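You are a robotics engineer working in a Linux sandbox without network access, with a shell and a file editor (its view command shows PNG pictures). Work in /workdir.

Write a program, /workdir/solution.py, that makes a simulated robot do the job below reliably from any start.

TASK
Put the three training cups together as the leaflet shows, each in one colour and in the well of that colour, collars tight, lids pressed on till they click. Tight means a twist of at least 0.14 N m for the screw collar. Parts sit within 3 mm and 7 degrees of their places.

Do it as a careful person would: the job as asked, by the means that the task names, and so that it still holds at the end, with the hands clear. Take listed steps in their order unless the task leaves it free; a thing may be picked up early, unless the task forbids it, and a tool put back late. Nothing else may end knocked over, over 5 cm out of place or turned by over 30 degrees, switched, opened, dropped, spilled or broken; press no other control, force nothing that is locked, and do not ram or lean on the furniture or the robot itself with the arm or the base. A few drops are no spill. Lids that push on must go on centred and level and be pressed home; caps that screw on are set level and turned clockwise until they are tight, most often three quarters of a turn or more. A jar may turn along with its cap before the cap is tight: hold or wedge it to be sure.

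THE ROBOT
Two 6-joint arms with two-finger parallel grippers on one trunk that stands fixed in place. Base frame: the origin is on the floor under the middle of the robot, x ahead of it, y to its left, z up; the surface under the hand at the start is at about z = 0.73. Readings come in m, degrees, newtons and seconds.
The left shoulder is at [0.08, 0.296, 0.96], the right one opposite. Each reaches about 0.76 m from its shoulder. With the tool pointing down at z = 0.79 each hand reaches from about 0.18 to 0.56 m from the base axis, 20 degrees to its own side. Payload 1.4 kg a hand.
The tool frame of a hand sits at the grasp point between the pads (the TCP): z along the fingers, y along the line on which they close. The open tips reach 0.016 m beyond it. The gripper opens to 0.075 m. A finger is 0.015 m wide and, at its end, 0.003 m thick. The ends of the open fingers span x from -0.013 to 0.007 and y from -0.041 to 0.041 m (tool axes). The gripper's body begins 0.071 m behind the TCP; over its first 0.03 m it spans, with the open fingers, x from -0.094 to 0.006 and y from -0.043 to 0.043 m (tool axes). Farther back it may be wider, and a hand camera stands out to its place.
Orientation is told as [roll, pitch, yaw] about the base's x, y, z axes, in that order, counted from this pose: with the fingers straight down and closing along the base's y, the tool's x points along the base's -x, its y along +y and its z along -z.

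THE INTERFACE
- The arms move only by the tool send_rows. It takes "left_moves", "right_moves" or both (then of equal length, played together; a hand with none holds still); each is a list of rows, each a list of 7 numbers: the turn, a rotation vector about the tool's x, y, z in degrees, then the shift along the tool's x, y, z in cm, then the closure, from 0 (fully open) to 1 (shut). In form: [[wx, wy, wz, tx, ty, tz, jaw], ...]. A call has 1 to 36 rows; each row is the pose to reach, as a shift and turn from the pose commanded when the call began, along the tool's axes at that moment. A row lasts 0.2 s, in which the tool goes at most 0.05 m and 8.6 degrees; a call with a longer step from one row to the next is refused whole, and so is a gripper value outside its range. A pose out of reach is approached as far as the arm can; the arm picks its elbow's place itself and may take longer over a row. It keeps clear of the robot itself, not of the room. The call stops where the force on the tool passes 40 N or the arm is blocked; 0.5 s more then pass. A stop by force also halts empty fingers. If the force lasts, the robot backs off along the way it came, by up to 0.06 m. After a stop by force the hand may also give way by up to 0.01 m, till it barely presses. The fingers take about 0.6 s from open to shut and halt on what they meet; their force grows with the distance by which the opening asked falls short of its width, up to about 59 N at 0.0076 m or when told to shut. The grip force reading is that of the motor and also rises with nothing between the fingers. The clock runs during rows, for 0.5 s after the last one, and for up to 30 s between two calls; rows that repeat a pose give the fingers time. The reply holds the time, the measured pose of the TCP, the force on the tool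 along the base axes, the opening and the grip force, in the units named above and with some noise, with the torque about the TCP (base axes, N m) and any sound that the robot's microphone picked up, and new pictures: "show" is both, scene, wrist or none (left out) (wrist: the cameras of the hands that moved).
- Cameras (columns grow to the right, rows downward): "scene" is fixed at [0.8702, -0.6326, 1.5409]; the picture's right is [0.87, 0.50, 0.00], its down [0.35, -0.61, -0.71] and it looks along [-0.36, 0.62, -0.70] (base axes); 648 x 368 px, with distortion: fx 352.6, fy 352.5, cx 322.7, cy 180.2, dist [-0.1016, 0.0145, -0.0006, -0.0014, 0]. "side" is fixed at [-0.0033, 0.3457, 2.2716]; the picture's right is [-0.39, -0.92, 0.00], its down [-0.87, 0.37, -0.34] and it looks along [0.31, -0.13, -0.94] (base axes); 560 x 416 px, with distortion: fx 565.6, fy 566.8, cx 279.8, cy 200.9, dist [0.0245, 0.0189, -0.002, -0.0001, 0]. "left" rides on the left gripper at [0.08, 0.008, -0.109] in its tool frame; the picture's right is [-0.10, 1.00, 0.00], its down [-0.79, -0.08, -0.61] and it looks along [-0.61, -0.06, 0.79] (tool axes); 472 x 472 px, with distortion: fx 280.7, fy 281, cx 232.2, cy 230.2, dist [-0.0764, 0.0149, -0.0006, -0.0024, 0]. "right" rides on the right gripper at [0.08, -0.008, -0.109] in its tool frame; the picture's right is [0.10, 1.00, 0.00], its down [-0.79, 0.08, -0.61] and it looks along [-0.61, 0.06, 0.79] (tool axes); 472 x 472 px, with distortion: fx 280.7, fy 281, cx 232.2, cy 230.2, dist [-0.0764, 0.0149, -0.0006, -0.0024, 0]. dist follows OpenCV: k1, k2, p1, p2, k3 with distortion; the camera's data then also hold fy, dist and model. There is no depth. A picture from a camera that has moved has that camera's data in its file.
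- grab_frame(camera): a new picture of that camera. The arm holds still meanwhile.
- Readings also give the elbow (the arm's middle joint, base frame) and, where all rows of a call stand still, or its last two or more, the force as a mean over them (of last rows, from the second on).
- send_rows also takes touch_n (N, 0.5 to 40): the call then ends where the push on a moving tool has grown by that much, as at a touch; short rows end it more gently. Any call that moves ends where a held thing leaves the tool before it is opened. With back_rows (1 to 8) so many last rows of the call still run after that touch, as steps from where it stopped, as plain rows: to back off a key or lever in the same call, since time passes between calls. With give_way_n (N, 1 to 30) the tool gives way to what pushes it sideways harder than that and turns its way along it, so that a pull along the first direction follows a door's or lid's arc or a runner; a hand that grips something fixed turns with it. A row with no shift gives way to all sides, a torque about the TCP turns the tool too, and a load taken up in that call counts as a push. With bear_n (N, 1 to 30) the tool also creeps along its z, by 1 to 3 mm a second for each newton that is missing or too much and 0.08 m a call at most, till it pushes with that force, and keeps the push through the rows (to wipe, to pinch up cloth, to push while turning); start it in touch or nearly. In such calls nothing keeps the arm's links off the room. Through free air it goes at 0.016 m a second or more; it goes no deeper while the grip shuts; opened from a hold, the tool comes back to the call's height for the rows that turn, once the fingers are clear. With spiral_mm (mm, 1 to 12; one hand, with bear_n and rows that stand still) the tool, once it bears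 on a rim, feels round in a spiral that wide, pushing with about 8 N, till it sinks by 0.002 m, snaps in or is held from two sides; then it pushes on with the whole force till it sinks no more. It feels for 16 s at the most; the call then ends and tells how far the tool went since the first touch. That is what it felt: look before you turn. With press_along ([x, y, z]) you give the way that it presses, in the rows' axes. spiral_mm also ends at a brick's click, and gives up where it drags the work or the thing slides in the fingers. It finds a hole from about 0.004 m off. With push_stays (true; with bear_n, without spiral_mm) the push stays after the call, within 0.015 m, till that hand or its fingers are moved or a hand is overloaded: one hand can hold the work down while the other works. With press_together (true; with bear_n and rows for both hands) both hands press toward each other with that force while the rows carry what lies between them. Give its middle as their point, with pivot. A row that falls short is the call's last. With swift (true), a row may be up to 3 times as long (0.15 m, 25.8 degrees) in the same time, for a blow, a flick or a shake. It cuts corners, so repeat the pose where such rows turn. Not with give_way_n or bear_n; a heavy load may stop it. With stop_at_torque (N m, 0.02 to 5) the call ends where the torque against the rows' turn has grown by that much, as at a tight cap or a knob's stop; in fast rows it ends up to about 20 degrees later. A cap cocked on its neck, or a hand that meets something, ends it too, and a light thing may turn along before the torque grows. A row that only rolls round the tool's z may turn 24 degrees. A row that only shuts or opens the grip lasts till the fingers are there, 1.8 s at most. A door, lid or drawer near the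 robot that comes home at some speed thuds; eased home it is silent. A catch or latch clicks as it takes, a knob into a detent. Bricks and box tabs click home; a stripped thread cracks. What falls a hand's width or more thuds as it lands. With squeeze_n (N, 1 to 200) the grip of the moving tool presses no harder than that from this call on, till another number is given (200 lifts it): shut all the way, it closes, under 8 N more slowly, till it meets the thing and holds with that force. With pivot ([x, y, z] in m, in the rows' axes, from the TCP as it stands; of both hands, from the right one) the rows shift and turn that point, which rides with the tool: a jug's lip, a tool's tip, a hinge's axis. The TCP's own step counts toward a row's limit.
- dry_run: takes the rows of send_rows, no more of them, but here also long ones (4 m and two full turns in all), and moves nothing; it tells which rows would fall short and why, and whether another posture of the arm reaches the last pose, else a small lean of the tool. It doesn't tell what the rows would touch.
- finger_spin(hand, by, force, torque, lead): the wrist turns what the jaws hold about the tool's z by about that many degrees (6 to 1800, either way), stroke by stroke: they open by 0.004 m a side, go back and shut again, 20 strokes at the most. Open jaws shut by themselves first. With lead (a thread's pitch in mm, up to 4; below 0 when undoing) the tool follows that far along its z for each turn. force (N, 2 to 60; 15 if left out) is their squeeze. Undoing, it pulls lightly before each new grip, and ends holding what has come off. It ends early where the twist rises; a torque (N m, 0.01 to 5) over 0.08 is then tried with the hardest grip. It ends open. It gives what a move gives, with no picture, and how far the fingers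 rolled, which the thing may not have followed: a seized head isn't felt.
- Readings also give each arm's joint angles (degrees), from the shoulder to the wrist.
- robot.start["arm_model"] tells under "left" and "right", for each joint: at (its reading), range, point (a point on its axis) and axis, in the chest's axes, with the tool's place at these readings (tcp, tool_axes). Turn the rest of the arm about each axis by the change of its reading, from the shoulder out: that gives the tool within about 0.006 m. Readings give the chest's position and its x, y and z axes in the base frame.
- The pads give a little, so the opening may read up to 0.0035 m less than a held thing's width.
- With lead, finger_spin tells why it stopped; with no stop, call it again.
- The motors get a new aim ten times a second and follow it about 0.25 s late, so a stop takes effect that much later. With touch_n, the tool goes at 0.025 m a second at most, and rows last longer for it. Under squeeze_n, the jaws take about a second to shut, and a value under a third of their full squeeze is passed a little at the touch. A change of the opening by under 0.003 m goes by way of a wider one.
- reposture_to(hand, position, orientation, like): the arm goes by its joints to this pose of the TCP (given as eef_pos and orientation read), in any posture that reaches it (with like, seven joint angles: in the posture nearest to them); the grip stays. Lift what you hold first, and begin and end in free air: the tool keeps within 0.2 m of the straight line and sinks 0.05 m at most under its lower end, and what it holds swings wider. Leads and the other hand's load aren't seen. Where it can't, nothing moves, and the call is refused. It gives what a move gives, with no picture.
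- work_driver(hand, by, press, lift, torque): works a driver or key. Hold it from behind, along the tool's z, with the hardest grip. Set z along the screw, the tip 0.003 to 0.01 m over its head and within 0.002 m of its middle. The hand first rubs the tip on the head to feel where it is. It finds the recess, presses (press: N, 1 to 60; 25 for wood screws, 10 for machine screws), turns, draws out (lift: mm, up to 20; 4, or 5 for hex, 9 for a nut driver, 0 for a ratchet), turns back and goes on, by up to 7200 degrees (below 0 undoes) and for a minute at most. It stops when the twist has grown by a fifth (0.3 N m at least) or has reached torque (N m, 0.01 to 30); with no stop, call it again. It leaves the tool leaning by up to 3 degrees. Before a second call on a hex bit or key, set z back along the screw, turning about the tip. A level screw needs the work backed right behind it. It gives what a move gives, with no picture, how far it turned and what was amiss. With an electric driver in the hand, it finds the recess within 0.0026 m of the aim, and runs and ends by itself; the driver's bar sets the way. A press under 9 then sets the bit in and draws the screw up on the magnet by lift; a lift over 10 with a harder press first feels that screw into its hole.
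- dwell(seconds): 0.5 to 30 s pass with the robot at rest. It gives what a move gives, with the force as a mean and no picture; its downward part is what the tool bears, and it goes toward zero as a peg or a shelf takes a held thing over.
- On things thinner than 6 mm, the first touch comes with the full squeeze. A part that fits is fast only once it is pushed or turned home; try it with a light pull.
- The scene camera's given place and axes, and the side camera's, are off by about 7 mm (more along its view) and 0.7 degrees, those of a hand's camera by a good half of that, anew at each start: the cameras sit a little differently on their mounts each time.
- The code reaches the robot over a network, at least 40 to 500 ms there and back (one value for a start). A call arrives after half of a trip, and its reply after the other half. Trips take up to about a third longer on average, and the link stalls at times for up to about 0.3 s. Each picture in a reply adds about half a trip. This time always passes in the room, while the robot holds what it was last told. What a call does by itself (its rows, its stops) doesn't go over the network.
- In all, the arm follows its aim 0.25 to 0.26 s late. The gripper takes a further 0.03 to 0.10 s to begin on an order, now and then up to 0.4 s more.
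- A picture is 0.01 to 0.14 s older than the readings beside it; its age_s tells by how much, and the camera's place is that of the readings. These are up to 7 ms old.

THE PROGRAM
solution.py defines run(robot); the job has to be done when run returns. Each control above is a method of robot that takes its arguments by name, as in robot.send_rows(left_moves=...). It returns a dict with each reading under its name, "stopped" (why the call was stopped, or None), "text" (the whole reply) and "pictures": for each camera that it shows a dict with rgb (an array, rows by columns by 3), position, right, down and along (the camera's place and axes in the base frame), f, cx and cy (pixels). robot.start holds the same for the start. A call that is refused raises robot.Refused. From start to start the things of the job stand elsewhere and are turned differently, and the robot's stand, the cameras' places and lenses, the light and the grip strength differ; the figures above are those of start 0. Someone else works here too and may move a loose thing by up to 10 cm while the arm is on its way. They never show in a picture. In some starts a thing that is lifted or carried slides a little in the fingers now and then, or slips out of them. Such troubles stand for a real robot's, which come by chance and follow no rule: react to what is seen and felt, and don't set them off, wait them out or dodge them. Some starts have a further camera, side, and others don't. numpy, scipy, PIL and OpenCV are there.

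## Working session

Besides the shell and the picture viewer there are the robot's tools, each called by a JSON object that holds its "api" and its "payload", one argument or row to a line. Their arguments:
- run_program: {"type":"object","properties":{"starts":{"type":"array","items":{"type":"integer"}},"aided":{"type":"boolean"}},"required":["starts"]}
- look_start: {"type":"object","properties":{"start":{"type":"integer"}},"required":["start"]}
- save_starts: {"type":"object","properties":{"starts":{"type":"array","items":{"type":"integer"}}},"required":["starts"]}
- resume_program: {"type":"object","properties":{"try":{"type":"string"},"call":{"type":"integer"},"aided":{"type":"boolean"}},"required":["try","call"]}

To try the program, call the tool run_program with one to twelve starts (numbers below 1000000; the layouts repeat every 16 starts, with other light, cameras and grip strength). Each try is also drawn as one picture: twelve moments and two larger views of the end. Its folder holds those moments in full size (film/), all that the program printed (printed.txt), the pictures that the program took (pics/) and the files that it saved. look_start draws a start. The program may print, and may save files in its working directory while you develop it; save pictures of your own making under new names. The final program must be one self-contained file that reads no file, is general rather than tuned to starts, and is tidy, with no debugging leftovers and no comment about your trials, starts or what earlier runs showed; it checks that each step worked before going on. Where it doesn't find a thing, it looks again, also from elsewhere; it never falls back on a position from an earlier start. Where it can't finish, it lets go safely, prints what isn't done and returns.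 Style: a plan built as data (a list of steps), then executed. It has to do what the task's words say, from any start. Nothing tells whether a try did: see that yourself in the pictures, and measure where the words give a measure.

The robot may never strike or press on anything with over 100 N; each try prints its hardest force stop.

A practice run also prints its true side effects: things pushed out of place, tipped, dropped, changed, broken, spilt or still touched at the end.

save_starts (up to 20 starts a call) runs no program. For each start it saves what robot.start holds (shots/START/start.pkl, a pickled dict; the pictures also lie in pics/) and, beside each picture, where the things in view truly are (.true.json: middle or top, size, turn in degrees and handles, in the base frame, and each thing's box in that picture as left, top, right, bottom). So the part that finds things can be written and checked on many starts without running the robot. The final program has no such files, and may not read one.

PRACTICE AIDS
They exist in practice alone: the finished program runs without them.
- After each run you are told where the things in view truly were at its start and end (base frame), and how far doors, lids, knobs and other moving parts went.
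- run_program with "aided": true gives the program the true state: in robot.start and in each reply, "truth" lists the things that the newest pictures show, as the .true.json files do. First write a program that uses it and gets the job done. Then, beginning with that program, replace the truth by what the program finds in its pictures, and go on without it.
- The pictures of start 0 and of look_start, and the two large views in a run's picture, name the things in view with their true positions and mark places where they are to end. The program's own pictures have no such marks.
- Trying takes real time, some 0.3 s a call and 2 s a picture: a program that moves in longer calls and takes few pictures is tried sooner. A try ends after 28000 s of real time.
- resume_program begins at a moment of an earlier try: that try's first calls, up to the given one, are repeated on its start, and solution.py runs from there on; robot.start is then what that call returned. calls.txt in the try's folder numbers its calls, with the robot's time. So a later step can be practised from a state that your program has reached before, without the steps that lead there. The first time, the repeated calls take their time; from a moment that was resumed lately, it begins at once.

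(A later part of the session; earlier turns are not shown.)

```bash
cd /workdir; ls; wc -l src/*; cat src/p1_geo.py src/p5_plan.py
```

```text
G.pkl
__pycache__
arm_start0_left.pkl
arm_start0_right.pkl
arm_start10_left.pkl
arm_start10_right.pkl
arm_start13_left.pkl
arm_start13_right.pkl
arm_start3_left.pkl
arm_start3_right.pkl
b1.py
build.sh
c1.py
c2.py
cams.pkl
close_023_start0.pk
close_023_start3.pk
cups.py
cups_024.py
dev
dt_004_start0_left.pkl
dt_004_start0_right.pkl
dt_004_start10_left.pkl
dt_004_start10_right.pkl
dt_004_start13_left.pkl
dt_004_start13_right.pkl
dt_004_start3_left.pkl
dt_004_start3_right.pkl
ed.py
f1.py
f2.py
fing.pkl
h1.py
h2.py
h3.py
kin0.py
lab
lk.py
lp.py
mont.py
mv.py
o1.txt
o2.txt
pg.py
pg2.py
pics
pix.npy
rl.py
rt.py
runs
rv.py
s1.py
s10.py
s11.py
s12.py
s13.py
s14.py
s15.py
s16.py
s17.py
s2.py
s3.py
s4.py
s5.py
s6.py
s7.py
s8.py
s9.py
sc.py
shots
sl.py
so.py
sol.sh
solution.py
sq.sh
src
src_ctx6
start0
t1.py
t10.py
t11.py
t2.py
t3.py
t4.py
t5.py
t6.py
t7.py
t8.py
t9.py
tr.py
tv.py
v
vo.py
zv.py
   213 src/p1_geo.py
   190 src/p2_shapes.py
   321 src/p3_vision.py
   455 src/p4_world.py
   330 src/p5_plan.py
   682 src/p6_exec.py
  2191 total
"""Put three training cups together in their holder with a two-armed robot.

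The hand cameras find the parts by fitting their outlines to picture edges. One
Kalman filter holds the parts' poses and the arms' reading errors. The job is a
list of steps; each is planned from the newest estimate, done, and checked.
"""
import contextlib
import functools
import math
from collections import Counter, namedtuple
from dataclasses import dataclass

import cv2
import numpy as np
from scipy import fft
from scipy.spatial import cKDTree
from scipy.spatial.transform import Rotation

MM = 1e-3
DEG = math.pi / 180
UP = np.array([0.0, 0.0, 1.0])

TABLE_Z = 0.730
BOARD_Z = 0.741
TEAL, YELLOW, PINK, WHITE = range(4)
COLOUR_NAMES = ("teal", "yellow", "pink", "white")


class Trouble(Exception):
    """A step did not go as planned."""


# ---------------------------------------------------------------- geometry

def unit(v):
    return v / (np.linalg.norm(v, axis=-1, keepdims=True) + 1e-12)


def cross(a, b):
    a, b = np.asarray(a, float), np.asarray(b, float)
    return a[..., [1, 2, 0]] * b[..., [2, 0, 1]] - a[..., [2, 0, 1]] * b[..., [1, 2, 0]]


def turn(vector):
    """Rotation matrix of a rotation vector."""
    x, y, z = (float(part) for part in vector)
    angle = math.sqrt(x * x + y * y + z * z) + 1e-12
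    a, b, c = math.sin(angle) / angle, 2 * (math.sin(angle / 2) / angle) ** 2, math.cos(angle)
    return np.array([[c + b * x * x, b * x * y - a * z, b * x * z + a * y],
                     [b * x * y + a * z, c + b * y * y, b * y * z - a * x],
                     [b * x * z - a * y, b * y * z + a * x, c + b * z * z]])


def turn_vector(matrix):
    (xx, xy, xz), (yx, yy, yz), (zx, zy, zz) = matrix.tolist()
    axis, cos = np.array([zy - yz, xz - zx, yx - xy]) / 2, (xx + yy + zz - 1) / 2
    if cos < -0.99:
        return Rotation.from_matrix(matrix).as_rotvec()
    sin = math.hypot(*axis) + 1e-12
    return axis * math.atan2(sin, cos) / sin


def frame(axes=None, origin=(0, 0, 0)):
    pose = np.eye(4)
    if axes is not None:
        pose[:3, :3] = axes
    pose[:3, 3] = origin
    return pose


def shift(x=0.0, y=0.0, z=0.0):
    return frame(origin=(x, y, z))


def spin(angle):
    return frame(turn((0, 0, angle)))


def inverse(pose):
    return frame(pose[:3, :3].T, -pose[:3, :3].T @ pose[:3, 3])


def carry(pose, points):
    """Points moved by one pose or by a stack of poses."""
    return points @ np.swapaxes(pose[..., :3, :3], -1, -2) + pose[..., None, :3, 3]


def nudge(pose, step):
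    """The pose shifted by step[:3] and turned about its own origin by step[3:]."""
    return frame(turn(step[3:]) @ pose[:3, :3], pose[:3, 3] + step[:3])


def offset(pose, base):
    """The step that nudges base onto pose."""
    return np.r_[pose[:3, 3] - base[:3, 3], turn_vector(pose[:3, :3] @ base[:3, :3].T)]


def lever(arm):
    """Matrix that turns a step about one point into the step about a point `arm` away."""
    matrix = np.eye(6)
    matrix[:3, 3:] = cross(arm, np.eye(3))
    return matrix


def tilt_of(pose):
    return math.acos(np.clip(pose[2, 2], -1, 1))


def heading_of(pose):
    """Direction of the pose's y axis seen from above, counted from the base's y."""
    return math.atan2(-pose[0, 1], pose[1, 1])


def wrapped(angle, period=2 * math.pi):
    return (angle + period / 2) % period - period / 2


def spread(across, height, tilt, heading):
    """Covariance of a pose from its standard deviations."""
    return np.diag(np.array([across, across, height, tilt, tilt, heading]) ** 2)


# ---------------------------------------------------------------- arm kinematics

SIDES = {"left": 1, "right": -1}
POINTING_DOWN = np.diag([-1.0, 1.0, -1.0])
JOINT_RANGE = np.array([[-148, 148], [-88, 118], [2, 175], [-88, 88], [2, 178], [-118, 118]]) * DEG
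JOINT_STIFFNESS = np.array([80, 80, 80, 10, 5, 5])
UPPER_ARM, FOREARM, WRIST_LINK = 0.264, np.array([0.245, 0.0, 0.06]), 0.074
WRIST_TO_TCP = np.array([-0.044, 0.0, -0.1663])


def shoulder(side):
    return np.array([0.06, 0.3 * SIDES[side], 0.96])


def hand_axes(heading, pitch):
    """Tool axes with the fingers pointing `pitch` out from straight down, toward `heading`."""
    return turn((0, 0, heading)) @ turn((0, -pitch, 0)) @ POINTING_DOWN


def chain(side, q):
    """Tool pose, joint axes and points on them for the joint angles q."""
    sign = SIDES[side]
    links = (((0, 0, -sign), q[0], (0.02, 0, 0)),
             ((0, 1, 0), q[1], (0, 0, UPPER_ARM)),
             ((0, 1, 0), q[2] - math.pi / 2, FOREARM),
             ((0, 1, 0), q[3] - math.pi / 2, (0, 0, -WRIST_LINK)),
             ((sign, 0, 0), q[4] - math.pi / 2, (0, 0, 0)),
             ((0, 0, sign), q[5], WRIST_TO_TCP))
    rotation, point, axes, points = np.eye(3), shoulder(side), [], []
    for axis, angle, link in links:
        axes.append(rotation @ axis)
        points.append(point)
        rotation = rotation @ turn(np.multiply(axis, angle))
        point = point + rotation @ link
    return frame(rotation @ POINTING_DOWN, point), np.array(axes), np.array(points)


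def joints(side, pose):
    """Joint angles for one tool pose or a stack, and the shoulder-to-wrist stretch."""
    sign = SIDES[side]
    axes = pose[..., :3, :3] @ POINTING_DOWN
    wrist = pose[..., :3, 3] - axes @ WRIST_TO_TCP - shoulder(side)
    swing = np.arctan2(wrist[..., 1], wrist[..., 0])
    cos, sin = np.cos(swing)[..., None], np.sin(swing)[..., None]
    ahead = cos * axes[..., 0, :] + sin * axes[..., 1, :]
    aside = cos * axes[..., 1, :] - sin * axes[..., 0, :]
    pitch = np.arctan2(ahead[..., 2], axes[..., 2, 2])
    out = np.hypot(wrist[..., 0], wrist[..., 1]) - 0.02 + WRIST_LINK * np.sin(pitch)
    rise = wrist[..., 2] + WRIST_LINK * np.cos(pitch)
    stretch, fore = np.hypot(out, rise), np.linalg.norm(FOREARM)
    bend = np.arccos(np.clip((stretch ** 2 - UPPER_ARM ** 2 - fore ** 2) / (2 * UPPER_ARM * fore), -1, 1))
    lift = np.arctan2(out, rise) - np.arctan2(fore * np.sin(bend), UPPER_ARM + fore * np.cos(bend))
    elbow = bend + math.atan2(FOREARM[2], FOREARM[0])
    q = np.stack([-sign * swing, lift, elbow, pitch - lift - elbow + math.pi,
                  math.pi / 2 - sign * np.arcsin(np.clip(aside[..., 2], -1, 1)),
                  sign * np.arctan2(aside[..., 0], aside[..., 1])], -1)
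    return q, stretch


def jacobian(side, pose):
    """Step of the tool for each joint's turn (6 x 6), and the joints' points."""
    _, axes, points = chain(side, joints(side, pose)[0])
    return np.r_[cross(axes, pose[:3, 3] - points).T, axes.T], points


def tool_reading(reply, side):
    axes = Rotation.from_euler("xyz", reply[side + "_orientation"], degrees=True).as_matrix()
    return frame(axes @ POINTING_DOWN, reply[side + "_eef_pos"])


# The true tool pose is the reading nudged by error_basis @ errors. The errors are: the
# tool's seat (6), joint zeros (6), sag under gravity (4), the stand (6), and a small
# remainder (6) that is forgotten as the arm moves on.
ERROR_MEAN = np.r_[np.zeros(6), np.array([0, -0.6, 0.6, 1.5, 0.3, 0]) * DEG,
                   np.array([2.2, -2.4, 6.5, 6.3]) * DEG,
                   np.array([6, 0, -8]) * MM, np.array([0, -0.7, 0]) * DEG, np.zeros(6)]
ERROR_SIZE = np.r_[[3 * MM] * 3, [0.5 * DEG] * 3, np.array([0.5, 1, 1, 2.2, 2, 2.2]) * DEG,
                   np.array([1.5, 3, 3.5, 3.5]) * DEG,
                   [7 * MM] * 3, [0.5 * DEG] * 3, [0.6 * MM] * 3, [0.15 * DEG] * 3]
ERROR_COUNT = len(ERROR_MEAN)


def error_basis(side, pose):
    columns, points = jacobian(side, pose)
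    hand = pose[:3, 3] - 0.13 * pose[:3, 2]
    loads = ((1, (0.6 * points[2] + 0.5 * points[3] + 0.5 * hand) / 1.6),
             (2, (points[3] + hand) / 2), (3, hand), (4, hand))
    sag = [columns[:, j] * (cross(centre - points[j], -UP) @ columns[3:, j]) for j, centre in loads]
    return np.c_[np.kron(np.eye(2), pose[:3, :3]), columns, np.array(sag).T,
                 lever(pose[:3, 3] - points[0]), np.eye(6)]


# ---------------------------------------------------------------- planning

FULL_OPENING = 75 * MM
MAX_STRETCH, FULL_STRETCH = 0.509, 0.513
STANDOFF, LIFT, LET_GO, ROUTE_ROOM = 0.05, 0.02, 0.012, 0.027
LIGHT_PRESS, FIRM_PRESS = 11, 28

# Ways to put a part down between two grasps: tilt, number of directions, cost.
RESTS = {
    "cup": ((0, 1, 4), (90, 8, 5)),
    "ring": ((65, 12, 4), (0, 7, 4.5)),
    "spout": ((0, 1, 4), (20, 6, 5.5)),
    "collar": ((0, 1, 4), (20, 6, 5.5), (90, 8, 12)),
    "lid": ((0, 1, 4), (20, 6, 5.5), (90, 8, 12)),
}

# Where a part may be pinched: a point on a cylinder's axis, that axis, the directions round it,
# the cylinder's width, how far beyond the TCP the pads meet it, the spare opening, and a cost.
Pinch = namedtuple("Pinch", "centre axis headings width pad spare cost")
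PINCHES = {
    "cup": [Pinch((0, 0, 64), UP, [0], 52, 4, 23, 0)],
    "ring": [Pinch((0, 0, 2), UP, range(0, 180, 15), 56, 6, 19, 0),
             Pinch((0, 50.3, -21.5), UP, range(0, 360, 15), 8, 8, 16, 1.5),
             Pinch((0, 47.6, -35.5), (0, 0.25, 0.97), range(0, 360, 15), 8, 8, 16, 1.5),
             Pinch((25, 0, 2), (0, 1, 0), [0, 180], 4, 6, 20, 1.5)],
    "spout": [Pinch((0, 0, 32), UP, [0], 15.5, 9, 26, 0)],
    "collar": [Pinch((0, 0, 13), UP, [0], 52.5, 9, 22, 0), Pinch((0, 0, 15.5), UP, [0], 52.5, 9, 14, 0.6)],
    "lid": [Pinch((0, 0, 16), UP, [0], 50, 9, 25, 0), Pinch((0, 0, 21), UP, [0], 50, 9, 16, 0.5)],
}
Grasp = namedtuple("Grasp", "pose swivel width opening cost blind")
Transfer = namedtuple("Transfer", "side grasp rest cost")


def finger_points(opening, spacing, margin=0.0):
    """Points on the inner and outer faces of both fingers, in the tool's frame."""
    rows, z = [], 16 * MM + margin
    while z > -0.055:
        back = np.interp(z, FINGER[[6, 5, 4], 2], FINGER[[6, 5, 4], 0]) - margin
        thickness = np.interp(z, FINGER[:3, 2], FINGER[:3, 1])
        step = spacing * (1 if z > -0.01 else 2.5)
        for x in np.linspace(back, 6 * MM + margin, int((6 * MM - back) / step) + 2):
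            rows += [(x, sign * (opening / 2 + y), z) for sign in (1, -1) for y in (0, thickness)]
        z -= step
    return np.array(rows)


@functools.cache
def hand_points(opening):
    """Points on the fingers, the gripper's body, its camera and the wrist."""
    return np.concatenate([finger_points(opening, 6 * MM),
                           box_points((-0.094, -0.045, -0.101), (0.006, 0.045, -0.066), 0.025),
                           box_points((0.069, -0.02, -0.12), (0.091, 0.02, -0.098), 0.02),
                           along(np.array([0.01, 0, -0.11]), np.array([0.07, 0, -0.11]), 0.015),
                           *(0.035 * circle(8) + (-0.044, 0, z) for z in (-0.13, -0.17, -0.2))])


def pinch_pose(seat, heading, pitch, pad):
    return seat @ frame(hand_axes(heading, pitch)) @ shift(1.5 * MM, 0, -pad)


def at_pads(turns):
    """The turns of the tool, taken about the point where the pads meet a part."""
    return shift(z=8 * MM) @ turns @ shift(z=-8 * MM)


@functools.cache
def symmetries(kind):
    """Turns that leave a part as it was."""
    return np.array([spin(angle * DEG) for angle in range(0, 360, 180 if kind == "ring" else 15)])


@functools.cache
def grasps(kind):
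    """All ways to hold a kind of part, as one Grasp of arrays."""
    rows = []
    for pinch in PINCHES[kind]:
        seat = frame(turn((-math.atan2(pinch.axis[1], pinch.axis[2]), 0, 0)), np.array(pinch.centre) * MM)
        width, opening = pinch.width * MM, (pinch.width + pinch.spare) * MM
        fingers = np.concatenate([finger_points(gap, 3 * MM, MM) for gap in (width + 4 * MM, opening)])
        for pitch in range(-175, 181, 5):
            for heading in pinch.headings:
                pose = pinch_pose(seat, heading * DEG, pitch * DEG, pinch.pad * MM)
                inside_out = pose[0, 2] > -0.2 if pinch.centre[0] else abs(pitch) > 135
                if kind == "ring" and (inside_out or SHAPES[kind].contains(*carry(pose, fingers).T).any()):
                    continue
                hidden_by_fingers = width < 0.01 and abs(inverse(pose)[1, 3]) < 0.03
                rows.append((pose, pinch.axis @ pose[:3, :3], width, opening,
                             pinch.cost + min(((pitch - 20) / 40) ** 2, 2), hidden_by_fingers))
    return Grasp(*map(np.array, zip(*rows)))


def posture_cost(side, poses):
    """How awkward the tool poses are for the arm; infinite out of its range."""
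    q, stretch = joints(side, poses)
    room = np.minimum(q - JOINT_RANGE[:, 0], JOINT_RANGE[:, 1] - q)
    cost = (np.maximum(stretch - 0.47, 0) / 0.035) ** 2 + ((q[..., 4] - math.pi / 2) / 1.2) ** 2 + (q[..., 5] / 2.2) ** 2
    cost = cost + (np.maximum(1 - room.min(-1) / (20 * DEG), 0)) ** 2
    return np.where((stretch < MAX_STRETCH) & (room.min(-1) > 6 * DEG), cost, np.inf)


class Planner:
    """Collision checks and choices of grasps, places and routes for the world as it stands."""
    FAR = 0.03

    def __init__(self, world, *ignored, foreseen=()):
        self.world = world
        solids = [(part.kind, part.pose) for part in world.loose() if part not in ignored]
        solids += [("peg", pose) for pose in world.pegs()] + list(foreseen)
        clouds = [carry(pose, SHAPES[kind].cloud) for kind, pose in solids]
        self.tree = cKDTree(np.concatenate([np.zeros((1, 3)), *clouds]), balanced_tree=False, compact_nodes=False)
        self.boxes = [((-2, -2, 0), (2, 2, TABLE_Z)), ((-0.3, -0.47, 0), (0.175, 0.47, 0.89))]
        if world.board is not None:
            x, y = world.board[:2, 3]
            self.boxes += [((*BOARD_LOW + (x, y), 0), (*BOARD_HIGH + (x, y), BOARD_Z)),
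                           ((x + 0.285, y - 0.25, 0), (2, y + 0.7, 0.81)),
                           ((0, y + 0.475, 0), (x + 0.11, 2, 0.80))]

    def gaps(self, points):
        """Distance of each point from the furniture, and from the parts."""
        fixed = np.full(points.shape[:-1], self.FAR)
        for low, high in self.boxes:
            near = points[..., 2] < high[2] + self.FAR
            outside = np.maximum(np.maximum(low - points[near], points[near] - high), 0)
            fixed[near] = np.minimum(fixed[near], np.linalg.norm(outside, axis=-1))
        return fixed, np.minimum(self.tree.query(points, distance_upper_bound=self.FAR)[0], self.FAR)

    def clearance(self, poses, points):
        return np.minimum(*self.gaps(carry(poses, points))).min(-1)

    def posture(self, side, poses):
        return posture_cost(side, self.world.nominal(side, poses))

    def hold_cost(self, side, poses, opening, rise):
        """Cost of having the hand at each pose, coming along its fingers and leaving `rise` upward."""
        backed = poses @ shift(z=-STANDOFF)
        cost = self.posture(side, poses) + 0.2 * (self.posture(side, backed) + self.posture(side, shift(z=rise) @ poses))
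        points = hand_points(round(opening, 3))
        tips = np.where(points[:, 2] > 0, 6 * MM, 0)
        for stops, stride in ((poses, 23), (poses, 1), (poses @ shift(z=-STANDOFF / 2), 3), (backed, 3)):
            live = np.isfinite(cost)
            fixed, loose = self.gaps(carry(stops[live], points[::stride]))
            room = np.minimum(fixed + tips[::stride], loose + tips[::stride] / 2).min(-1)
            blocked = (np.minimum(fixed, loose).min(-1) < 1.5 * MM) | (room < 5 * MM)
            cost[live] += np.where(blocked, np.inf, (stride == 1) * 4 * np.maximum(1 - room / 0.016, 0) ** 2)
        return cost

    def grasp_costs(self, kind, pose, rise, wanted=True, letting_go=False):
        """Costs of the wanted grasps of a part at the pose, by arm, grasp and symmetry."""
        options = grasps(kind)
        openings = options.width + LET_GO if letting_go else options.opening
        costs = np.full((len(SIDES), len(openings), len(symmetries(kind))), np.inf)
        for opening in np.unique(openings):
            some = (openings == opening) & wanted
            poses = pose @ symmetries(kind) @ options.pose[some, None]
            for table, side in zip(costs, SIDES):
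                table[some] = self.hold_cost(side, poses, opening, rise) + options.cost[some, None] / 2
        return costs

    def free_spots(self, kind):
        """Level places with room for a part, the handiest first."""
        spots, radius = [], min(SHAPES[kind].radius, 0.06)
        for x in np.arange(0.27, 0.6, 0.02):
            for y in np.arange(-0.45, 0.46, 0.03):
                ground = self.world.ground(np.array([x, y, 0]), radius + 5 * MM)
                if ground and self.world.in_work_area(np.array([x, y, 0])):
                    room = min(self.tree.query((x, y, ground + 0.015))[0] - radius, 0.06)
                    if room > 0.02:
                        spots.append((abs(x - 0.36) / 0.15 + abs(y) / 0.5 - room / 0.03, np.array([x, y, ground])))
        chosen = []
        for _, spot in sorted(spots, key=lambda entry: entry[0]):
            if len(chosen) < 4 and all(np.linalg.norm(spot - other) > 0.11 for other in chosen):
                chosen.append(spot)
        return chosen

    def rests(self, kind, spot, ways=None, extra=0):
        """(pose, cost) of the ways to put a part down at a spot between two grasps."""
        return [(resting(kind, tilt * DEG, 2 * math.pi * i / count, spot[2], *spot[:2]), cost + extra)
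                for tilt, count, cost in ways or RESTS[kind] for i in range(count)]

    def can_take(self, kind, pose):
        return np.isfinite(self.grasp_costs(kind, pose, LIFT).min())

    def transfer(self, part, goals, rise, direct=True):
        """The first move of the cheapest way to one of the (pose, cost) goals, by way of rests if need be."""
        kind = part.kind
        taking = self.grasp_costs(kind, part.pose, LIFT)
        start = taking.min(2)
        usable = np.isfinite(start).any(0)
        if not usable.any():
            return None

        def tables(wanted):
            return [(pose, cost, self.grasp_costs(kind, pose, rise, wanted, True).min(2) + 7 * grasps(kind).blind)
                    for pose, cost in goals]

        def totals(places):
            costs = np.array([start + table + cost for _, cost, table in places])
            costs[:len(goals)] += 0 if direct else np.inf
            return costs

        places = tables(usable)
        if not direct or totals(places).min() > 6:
            ends, rests = tables(True), []
            useful = usable | np.isfinite([table for _, _, table in ends]).any((0, 1))
            spots = self.free_spots(kind)
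            for wanted, spot in [(useful, spot) for spot in spots] + [(True, spot) for spot in spots[:2]]:
                rests += [(pose, cost, self.grasp_costs(kind, pose, LIFT, wanted).min(2))
                          for pose, cost in self.rests(kind, spot)]
                for _ in range(3):
                    onward = np.min([table + cost for _, cost, table in places[len(ends):] + ends], 0)
                    places = ends + [(pose, cost + (table + onward).min(), table) for pose, cost, table in rests]
                if totals(places).min() < (13 if wanted is useful else np.inf):
                    break
        costs = totals(places)
        if not np.isfinite(costs.min()):
            return None
        place, arm, key = np.unravel_index(costs.argmin(), costs.shape)
        grasp = Grasp(*(column[key] for column in grasps(kind)))
        grasp = grasp._replace(pose=symmetries(kind)[taking[arm, key].argmin()] @ grasp.pose)
        return Transfer(list(SIDES)[arm], grasp, places[place][0] if place >= len(goals) else None, costs.min())

    def slanted(self, part, count=50000):
        """For a part in a tight or far place: a pinch that is askew on it, to which it turns as the fingers close."""
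        options, turns, chance = grasps(part.kind), symmetries(part.kind), np.random.default_rng(0)
        for slant in (12, 12, 25, 25, *[35] * 8):
            keys = chance.integers(len(options.cost), size=count)
            round_axis, across, askew = chance.uniform(-DEG, DEG, (3, count, 1))
            swivels, twists = options.swivel[keys], np.tile(np.eye(4), (count, 1, 1))
            twists[:, :3, :3] = Rotation.from_rotvec(8 * round_axis * swivels + 3 * across * (0, 1, 0)
                                                     + slant * askew * cross(swivels, (0, 1, 0))).as_matrix()
            poses = turns[chance.integers(len(turns), size=count)] @ options.pose[keys] @ at_pads(twists)
            costs = np.zeros((len(SIDES), count))
            for opening in np.unique(options.opening):
                some = options.opening[keys] == opening
                costs[:, some] = [self.hold_cost(side, part.pose @ poses[some], opening, LIFT) for side in SIDES]
            costs += slant * np.abs(askew.T) / (15 * DEG)
            for i in np.argsort(costs.min(0))[:np.isfinite(costs).any(0).sum()]:
                grasp = Grasp(*(column[keys[i]] for column in options))._replace(pose=poses[i], swivel=swivels[i] @ twists[i, :3, :3])
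                if not part.shape.contains(*carry(poses[i], finger_points(grasp.opening, 3 * MM, MM)).T).any():
                    return Transfer(list(SIDES)[costs[:, i].argmin()], grasp, None, costs[:, i].min())
        raise Trouble(f"there is no way to take the {part} from where it lies")

    def placing(self, places, opening, rise):
        """Of the (pose, cost) places for the held part, the handiest one as it now sits in the fingers."""
        world = self.world
        poses = np.array([pose @ symmetries(world.held.kind) for pose, _ in places])
        costs = self.hold_cost(world.hold.side, poses @ inverse(world.grip), opening, rise)
        costs += np.array([cost for _, cost in places])[:, None]
        return poses[np.unravel_index(costs.argmin(), costs.shape)] if np.isfinite(costs.min()) else None

    def stroke(self, seat, length):
        """Arm, pitch, first and last heading of the best clockwise stroke of at most `length` round an upright part."""
        headings, options = np.arange(150, -151, -10) * DEG, []
        for side in SIDES:
            for pitch in np.arange(5, 46, 5) * DEG:
                poses = np.array([pinch_pose(seat, heading, pitch, 9 * MM) for heading in headings])
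                costs = self.hold_cost(side, poses, FULL_OPENING, 0)
                costs += 0.5 * self.posture(side, np.array([pressing(side, pose, FIRM_PRESS) for pose in poses]))
                for steps in range(min(length, 50) // 10, length // 10 + 1):
                    worst = np.lib.stride_tricks.sliding_window_view(costs, steps + 1).max(1)
                    first = worst.argmin()
                    options.append((worst[first] - 0.3 * steps + ((pitch - 15 * DEG) / (20 * DEG)) ** 2,
                                    side, pitch, headings[first], headings[first + steps]))
        cost, *best = min(options)
        if not np.isfinite(cost):
            raise Trouble("neither hand can work on this cup")
        return best

    def vantage(self, side, point, distance, swing):
        """A tool pose that shows the point in the clear part of the hand's picture, or None."""
        bearing = math.atan2(*(point - shoulder(side))[1::-1]) + swing
        for away in distance + np.arange(0, 0.1, 0.03):
            for pitch in np.arange(10, 56, 5) * DEG:
                pose = frame(hand_axes(bearing, pitch), point) @ shift(0.31 * away - 0.08, 0, 0.109 - 0.95 * away)
                if self.posture(side, pose) < 1.5 and self.clearance(pose, hand_points(FULL_OPENING)) > 0.025:
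                    return pose
        return None

    def route(self, side, start, goal, points):
        """Closely spaced commands from one to another, as low as keeps the tool's `points` clear."""
        def clearance(commands):
            return self.clearance(np.array([self.world.true_pose(side, pose) for pose in commands]), points)

        ends, best = np.minimum(clearance([start, goal]) - 2 * MM, ROUTE_ROOM), None
        for level in [0, *np.arange(max(start[2, 3], goal[2, 3]) + 0.01, 1.1, 0.025)]:
            up, down = raised(side, start, level), raised(side, goal, level)
            path = np.array([start, *straight(start, up), *joint_path(side, up, down), *straight(down, goal)])
            path[1:-1] = [within_reach(side, pose) for pose in path[1:-1]]
            need = np.min([end + 0.15 * np.linalg.norm(path[:, :3, 3] - pose[:3, 3], axis=1)
                           for end, pose in zip(ends, (start, goal))], 0)
            spare = (clearance(path) - np.minimum(need, ROUTE_ROOM)).min()
            if best is None or spare > best[0] + MM:
                best = spare, path
            if spare >= 0:
                break
        return best[1]


def straight(start, goal):
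    step = offset(goal, start)
    count = math.ceil(max(np.linalg.norm(step[:3]) / 0.012, np.linalg.norm(step[3:]) / (3 * DEG), 1))
    return [nudge(start, step * (i + 1) / count) for i in range(count)]


def joint_path(side, start, goal):
    first, last = joints(side, start)[0], joints(side, goal)[0]
    count = math.ceil(max(np.linalg.norm(last - first) / (2.5 * DEG), 1))
    return [chain(side, first + (last - first) * (i + 1) / count)[0] for i in range(count)]


def pressing(side, pose, force):
    """The command that makes the soft joints press down with the force while the tool stays at the pose."""
    return chain(side, joints(side, pose)[0] - force * jacobian(side, pose)[0][2] / JOINT_STIFFNESS)[0]


def within_reach(side, pose):
    """The pose drawn in toward the shoulder and turned as far as the arm's length and joints ask."""
    inward = unit((shoulder(side) - pose[:3, 3]) * (1, 1, 0))
    for _ in range(200):
        q, stretch = joints(side, pose)
        if stretch < FULL_STRETCH:
            break
        pose = shift(*MM * inward) @ pose
    allowed = np.clip(q, JOINT_RANGE[:, 0] + 3 * DEG, JOINT_RANGE[:, 1] - 3 * DEG)
    return pose if (allowed == q).all() else chain(side, allowed)[0]


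def raised(side, pose, level):
    return within_reach(side, shift(z=max(level - pose[2, 3], 0)) @ pose)
```

```bash
cd /workdir; sed -n 1,420p src/p6_exec.py
```

```text
# ---------------------------------------------------------------- one arm

MAX_ROWS = 36
DITHER = np.array([0.6, 1.4, -1.2, 1.0, 0.9, 0.8]) * DEG
USUAL_LAG = np.array([0, -0.1, -0.2, -0.2, 0, 0]) * DEG
FULL_SQUEEZE = 200


def paced(path, reach, swing):
    """Rows along a path, each at most `reach` and `swing` long, that start and end gently."""
    steps = [offset(b, a) for a, b in zip(path, path[1:])]
    marks = np.cumsum([0] + [max(np.linalg.norm(step[:3]) / reach, np.linalg.norm(step[3:]) / swing, 1e-6)
                             for step in steps])
    counts = np.arange(math.ceil(marks[-1]) + 3) + 1
    speeds = np.minimum(np.minimum(counts, counts[::-1]), 3)
    places = np.interp(marks[-1] * np.cumsum(speeds) / speeds.sum(), marks, np.arange(len(path)))
    return [nudge(path[i], (place - i) * steps[i]) for place in places for i in [min(int(place), len(steps) - 1)]]


class Arm:
    """Moves one hand. Poses are true ones; commands are in the terms of the arm's readings."""

    def __init__(self, robot, world, side):
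        self.robot, self.world, self.side = robot, world, side
        self.reply = robot.start
        self.command, self.opening = self.reading, FULL_OPENING
        self.lag = USUAL_LAG.copy()
        self.parked = self.adrift = False

    @property
    def reading(self):
        return tool_reading(self.reply, self.side)

    @property
    def pose(self):
        return self.world.true_pose(self.side, self.reading)

    @property
    def width(self):
        return self.reply[self.side + "_gripper_width"]

    @property
    def held(self):
        return self.world.held if self.world.held and self.world.hold.side == self.side else None

    def send(self, commands, **options):
        """Run through the commands; gives the reason if a stop ended that early."""
        self.parked = False
        while len(commands):
            rows = []
            for step in inverse(self.command) @ np.array(commands[:MAX_ROWS]):
                rotation = turn_vector(step[:3, :3]) / DEG
                if np.linalg.norm(rotation) > 150:
                    break
                rows.append([*rotation.tolist(), *(100 * step[:3, 3]).tolist(), float(1 - self.opening / FULL_OPENING)])
            self.reply = self.robot.send_rows(**{self.side + "_moves": rows}, **options)
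            stop = self.reply["stopped"] or ("out of reach" in self.reply["text"] and "a pose was out of reach")
            self.command, commands = self.reading if stop else commands[len(rows) - 1], commands[len(rows):]
            self.adrift |= bool(stop)
            part = self.held
            if part and (self.width < 1.5 * MM or self.reply[self.side + "_grip_force"] < 4):
                part.pose = self.pose @ self.world.grip
                self.world.lose(part)
                raise Trouble(f"the {part} slipped out of the fingers")
            if stop:
                return stop
        return None

    def move(self, commands):
        stop = self.send(commands)
        if stop:
            raise Trouble(f"the {self.side} arm did not get through: {stop}")

    def regain(self):
        """After a stop the command is only roughly known: set it anew, in free air."""
        if self.adrift:
            command = within_reach(self.side, self.command)
            angles = Rotation.from_matrix(command[:3, :3] @ POINTING_DOWN).as_euler("xyz", degrees=True)
            with contextlib.suppress(self.robot.Refused):
                self.reply = self.robot.reposture_to(hand=self.side, position=command[:3, 3].tolist(), orientation=angles.tolist(),
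                                                     like=list(self.reply[self.side + "_joint angles"]))
                self.command, self.adrift = command, bool(self.reply["stopped"])

    def command_for(self, pose):
        reading = within_reach(self.side, self.world.reading_for(self.side, pose))
        return chain(self.side, joints(self.side, reading)[0] + self.lag)[0]

    def travel(self, pose):
        """Go to the pose through free air."""
        self.regain()
        points = hand_points(round(self.width, 3))
        if self.held:
            points = np.r_[points, carry(self.world.grip, self.held.shape.cloud[::5])]
        path = Planner(self.world).route(self.side, self.command, self.command_for(pose), points)
        self.move([*paced(path, 0.025 if self.held else 0.04, 7.5 * DEG), path[-1]])
        self.regain()

    def glide(self, pose):
        self.move(paced([self.command, self.command_for(pose)], 0.012, 4 * DEG))

    def creep(self, *poses, pace=7 * MM, free=True):
        """Go slowly through the poses, shaking the joints a little so that friction does not hold them back."""
        corners = [self.command, *map(self.command_for, poses)]
        rows = [row for leg in zip(corners, corners[1:]) for row in paced(leg, pace, 2.5 * DEG)]
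        path = joints(self.side, np.array(rows))[0]
        sizes = [1] * (len(path) - 2) + list(np.linspace(1, 0, 7))
        self.move([chain(self.side, path[min(i + 1, len(path) - 1)] + (-1) ** i * size * DITHER)[0]
                   for i, size in enumerate(sizes)])
        behind = path[-1] - joints(self.side, self.reading)[0]
        if free and not self.adrift and np.abs(behind - self.lag).max() < 1.5 * DEG:
            self.lag += 0.25 * (behind - self.lag)

    def error(self, pose, point=(0, 0, 0)):
        """The step that is left to the pose, at a point of the tool."""
        return offset(pose @ shift(*point), self.pose @ shift(*point))

    def settle(self, pose, tolerance=1.5 * MM):
        """Come to rest at the pose; its height counts half."""
        for _ in range(3):
            if np.linalg.norm(self.error(pose)[:3] * (1, 1, 0.5)) < tolerance:
                return
            self.creep(pose)
        if np.linalg.norm(self.error(pose)[:3]) > 6 * MM:
            raise Trouble(f"something is in the way of the {self.side} hand")

    def view(self):
        self.send([self.command], show="wrist")
        return View(self.reply, self.side)

    def look(self):
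        self.world.observe(self.view())

    def open(self, opening):
        opening = min(opening, FULL_OPENING)
        if self.held:
            self.world.held = None
        if opening != self.opening:
            self.opening = opening
            self.send([self.command] * 2)

    def close(self, squeeze, width):
        """Grip a thing of the given width."""
        self.opening = 0.0
        self.send([self.command] * 2, squeeze_n=squeeze)
        if not -4.5 * MM < self.width - width < 3 * MM:
            raise Trouble(f"the {self.side} hand did not get the grip it meant to")

    def back_off(self):
        """Draw the fingers back along their own length."""
        self.glide(self.pose @ shift(z=-STANDOFF))

    def rise(self, height):
        self.glide(shift(z=height + 4 * MM) @ self.pose)

    def park(self):
        if not self.parked:
            sign = SIDES[self.side]
            self.travel(frame(hand_axes(sign * 45 * DEG, 10 * DEG), (0.28, sign * 0.52, 0.98)))
            self.parked = True


# ---------------------------------------------------------------- the job

# For each part: what it sits on, its height over the cup's bottom when set on, how deep it
# then is in or over its base, how far above that it is clear of everything on the cup, and
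# whether it is hooked over (1) or into (-1) its base.
Seat = namedtuple("Seat", "base height entry clear hook")
SEATS = {
    "cup": Seat("holder", 0.0, 19.6 * MM, 20 * MM, -1),
    "ring": Seat("cup", 80 * MM, 18 * MM, 18 * MM, 1),
    "spout": Seat("cup", 91.8 * MM, 6 * MM, 7 * MM, -1),
    "collar": Seat("cup", 91 * MM, 7 * MM, 39 * MM, 0),
    "lid": Seat("collar", 109.5 * MM, 2 * MM, 21 * MM, 0),
}
# A close fit is begun tipped, the low side hooked over the rim (or into it) first:
# height over the rim, shift toward the low side, tilt.
HOOKING = np.array([(12, 3, 12), (-1.5, 3, 12), (-2.5, -2.5, 12), (-4.5, -2, 5), (-7, 0, 0)]) * (MM, MM, DEG)
HOME_HEIGHTS = {"collar": 84.5 * MM, "lid": 103.5 * MM}
COLLAR_GRIP, LID_GRIP = 99.5 * MM, 124 * MM
SQUEEZE = 15
TRIES_IN_A_ROW, TRIES_IN_ALL = 3, 9
TIGHT_TORQUE = 0.2

SURVEY = {"left": [(0.48, 0.05), (0.64, 0.12), (0.62, 0.36), (0.42, 0.44), (0.36, 0.24)],
          "right": [(0.48, 0.0), (0.66, -0.1), (0.64, -0.33), (0.5, -0.47), (0.38, -0.34), (0.36, -0.12)]}


def clear_height(part):
    """How far a part has to be lifted to be clear of its seat, or of its neighbours on the table."""
    return max(SEATS[part.kind].clear + 0.01, 0.03)


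def alike(a, b, distance, angle):
    step = offset(a, b)
    return np.linalg.norm(step[:3]) < distance and np.linalg.norm(step[3:]) < angle


class Job:
    def __init__(self, robot):
        self.robot, self.world = robot, World()
        self.arms = {side: Arm(robot, self.world, side) for side in SIDES}
        self.chosen = {(part.kind, part.colour): part for part in self.world.parts if part.colour != WHITE}
        self.tries = Counter()

    def arm(self, side):
        """The arm, once the other one is out of its way."""
        for other in self.arms.values():
            if other.side != side:
                other.park()
        return self.arms[side]

    # ------------------------------------------------------------ finding things

    def face(self, side, point, distance=0.3, swing=0.0):
        """Bring the hand's camera to bear on a point; gives the arm, or None if it cannot."""
        pose = Planner(self.world).vantage(side, point, distance, swing)
        if pose is None:
            return None
        arm = self.arm(side)
        arm.travel(pose)
        if not arm.held:
            arm.open(FULL_OPENING)
        return arm

    def look_at(self, point, distance=0.3, swing=0.0):
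        for side in sorted(SIDES, key=lambda side: -SIDES[side] * point[1] + 0.08 * self.arms[side].parked):
            arm = self.face(side, point, distance, swing)
            if arm:
                return arm.look()

    def survey(self):
        """Look over the whole table, with the fingers in the pictures telling how each camera sits."""
        for side, places in SURVEY.items():
            arms = (self.face(side, np.array([*place, BOARD_Z]), 0.32) for place in places)
            views = [arm.view() for arm in arms if arm] + [View(self.robot.start, side)]
            self.world.mounts[side] = steady_mount(views)
            for view in views:
                self.world.observe(view)
        self.search(self.world.holder)
        self.world.surveyed = True
        for part in self.world.missing():
            self.search(part, rounds=1, needed=False)

    def search(self, part, rounds=3, needed=True):
        """Look from more places until the part is found, first where it last was."""
        places = [np.array([*place, BOARD_Z]) for places in SURVEY.values() for place in places]
        if part.last_place is not None:
            near = np.r_[part.last_place[:2], BOARD_Z]
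            places = sorted([near, *places], key=lambda place: np.linalg.norm(place - near))
        for distance, swing in ((0.29, 25 * DEG), (0.26, -25 * DEG), (0.22, 0))[:rounds]:
            for place in places:
                if part.pose is None:
                    self.look_at(place, distance, swing)
        if part.pose is None and needed:
            raise Trouble(f"the {part} is nowhere to be seen")

    # ------------------------------------------------------------ seats

    def base(self, kind, colour):
        return self.world.holder if kind == "cup" else self.chosen[SEATS[kind].base, colour]

    def seat(self, kind, colour):
        """Where the part rests when it is set on; a ring's handles then lie across the holder."""
        world, base = self.world, self.base(kind, colour)
        self.search(base)
        if kind == "cup":
            return world.well(colour)
        height = self.chosen["cup", colour].pose[2, 3] + SEATS[kind].height
        over = base.pose[:3, 3] + base.pose[:3, 2] * (height - base.pose[2, 3])
        return shift(*over) @ spin(heading_of(world.holder.pose if world.holder.pose is not None else world.board) + math.pi / 2)

    def sits(self, part, colour):
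        """Whether the part is level and at its seat."""
        gap = part.pose[:3, 3] - self.seat(part.kind, colour)[:3, 3]
        play = 4 * MM if part.kind in ("spout", "lid") else 3 * MM
        return (np.linalg.norm(gap[:2]) < play and -8 * MM * (part.kind in HOME_HEIGHTS) - 2.5 * MM < gap[2] < 2.5 * MM
                and tilt_of(part.pose) < 6 * DEG)

    def skew(self, colour):
        """How far the ring's handles are turned from lying across the holder."""
        return wrapped(heading_of(self.chosen["ring", colour].pose) - heading_of(self.seat("ring", colour)), math.pi)

    def note_fitted(self, part, colour):
        """A part that sits is level, and as near the middle of its base as its play allows."""
        seat = self.seat(part.kind, colour)
        home = part.kind in HOME_HEIGHTS
        pose = shift(*seat[:2, 3], part.pose[2, 3] if home else seat[2, 3]) @ spin(heading_of(part.pose))
        play = 1.2 * MM if part.kind == "spout" else 0.6 * MM
        self.world.attach(part, self.base(part.kind, colour), pose, spread(play, MM if home else 0.3 * MM, 0.3 * DEG, 2 * DEG))
        part.fitted = True

    def disturb(self, colour):
        """Work on a cup may shift it in its well, and the holder on the board."""
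        world = self.world
        fitted = [part for part in world.loose() if part.fitted or part is world.holder]
        world.jostle(fitted, spread(0.5 * MM, 0, 0, 0.2 * DEG))
        world.jostle([part for (_, tint), part in self.chosen.items() if tint == colour and part in fitted],
                     spread(0.5 * MM, 0, 0.1 * DEG, 0))

    def goals(self, kind, colour):
        """(pose, cost) of the ways to set a part on; a ring may have to be turned in a second go."""
        seat = self.world.well(colour) @ shift(z=SEATS[kind].height) @ spin(math.pi / 2)
        if kind != "ring":
            return [(seat, 0)]
        return [(seat @ spin(angle * DEG), abs(angle) / 30 if abs(angle) < 20 else 4)
                for angle in sorted(range(-90, 90, 15), key=abs)]

    # ------------------------------------------------------------ moving parts

    def pick(self, part, side, grasp):
        """Take the part, unless a close look shows that it is not where it was thought to be."""
        arm, planned = self.arm(side), part.pose @ grasp.pose
        arm.open(grasp.opening)
        arm.travel(planned @ shift(z=-STANDOFF))
        arm.look()
        if not part.seen:
            self.world.lose(part)
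        if not part.seen or not alike(part.pose @ grasp.pose, planned, 8 * MM, 10 * DEG):
            return
        hand = part.pose @ grasp.pose
        arm.creep(hand @ shift(z=-STANDOFF), hand)
        arm.settle(hand)
        arm.close(SQUEEZE, grasp.width)
        slip = offset(inverse(arm.pose) @ hand, np.eye(4))
        square = frame(turn(math.asin(grasp.swivel[1]) * unit(cross((0, 1, 0), grasp.swivel))))
        grip = shift(slip[0], 0, slip[2]) @ at_pads(square) @ inverse(grasp.pose)
        self.world.take(part, Hold(side, grip, square[:3, :3] @ grasp.swivel, grasp.width, part.pose))
        arm.rise(clear_height(part))
        arm.look()

    def line_up(self, arm, place, tolerance):
        """Bring the held part to `place()` by sight."""
        part = arm.held
        for _ in range(3):
            arm.creep(place() @ inverse(self.world.grip))
            arm.look()
            if part.seen and np.linalg.norm(offset(place(), part.pose)[:2]) < tolerance:
                return
        if not part.seen:
            raise Trouble(f"the {part} is not to be seen in the fingers")

    def insert(self, arm, base, target):
        """Lower the held part onto `target()`, its seat on the base."""
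        world, part = self.world, arm.held
        seat = SEATS[part.kind]

        def hand(place):
            return place @ inverse(world.grip)

        def above(height, ahead=0.0):
            return shift(x=ahead, z=height) @ target()

        def way(low_side, ahead):
            """The poses from just over the rim to well inside it."""
            if not low_side:
                return [above(height, ahead) for height in (seat.entry + 7 * MM, max(seat.entry - 7 * MM, -MM))]
            return [nudge(above(seat.entry + height, ahead), np.array([0, seat.hook * aside, 0, -tilt, 0, 0]) * low_side)
                    for height, aside, tilt in HOOKING]

        def sinks(*places):
            arm.creep(*map(hand, places), pace=2.5 * MM, free=False)
            return (arm.pose @ world.grip)[2, 3] - places[-1][2, 3] < 4 * MM

        planner = Planner(world, part, base)
        costs = {low_side: planner.hold_cost(arm.side, hand(way(low_side, 0)[2])[None], arm.width, 0.01)[0]
                 for low_side in (1, -1) if seat.hook}
        low_sides = [low_side for low_side in sorted(costs, key=costs.get) if np.isfinite(costs[low_side])] or [0]
        arm.travel(hand(shift(z=seat.clear - seat.entry + 0.014) @ way(low_sides[0], 0)[0]))
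        arm.look()
        if seat.clear > seat.entry + 0.01:
            self.line_up(arm, lambda: above(seat.clear + 7 * MM), 3 * MM)
        for ahead, low_side in zip((0, -1.5 * MM, 1.5 * MM, 0), low_sides * 4):
            self.line_up(arm, lambda: way(low_side, ahead)[0], 1.8 * MM)
            if sinks(*way(low_side, ahead)[1:]) and (seat.entry < 0.01 or sinks(above(-MM))):
                return
            arm.creep(hand(above(seat.entry + 9 * MM)))
            world.jostle([base], spread(0.7 * MM, 0, 0, 0))
        raise Trouble(f"the {part} would not go on")

    def let_go(self, arm):
        arm.open(arm.width + LET_GO + 2 * MM)
        arm.back_off()

    def put_down(self, arm, place):
        """Put the held part on the table, to take it again with another grasp."""
        part = arm.held
        arm.travel(shift(z=LIFT) @ place @ inverse(self.world.grip))
        arm.look()
        arm.creep(shift(z=-MM) @ place @ inverse(self.world.grip), free=False)
        pose = arm.pose @ self.world.grip
        self.let_go(arm)
        self.world.put(part, *self.world.at_rest(part.kind, pose))
        arm.look()

    def set_on(self, arm, colour, place):
        """Set the held part on its seat and look whether it sits."""
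        part = arm.held
        turned = spin(heading_of(place) - heading_of(self.seat(part.kind, colour)))

        def target():
            return self.seat(part.kind, colour) @ turned

        self.insert(arm, self.base(part.kind, colour), target)
        self.let_go(arm)
        self.disturb(colour)
        self.world.attach(part, self.base(part.kind, colour), target(), spread(1.5 * MM, 1.5 * MM, 2 * DEG, 5 * DEG))
        arm.look()

    def deliver(self, arm, colour, rest):
        """Bring the held part to the rest that was planned, or else to its seat if the grasp allows that."""
        part, place = arm.held, None
        planner = Planner(self.world, part)
        if rest is not None:
            place = planner.placing([(rest, 0)], arm.width + LET_GO, LIFT)
        elif colour is not None:
            place = planner.placing(self.goals(part.kind, colour), arm.width + LET_GO, clear_height(part))
        if place is None:
            self.put_aside(arm)
```

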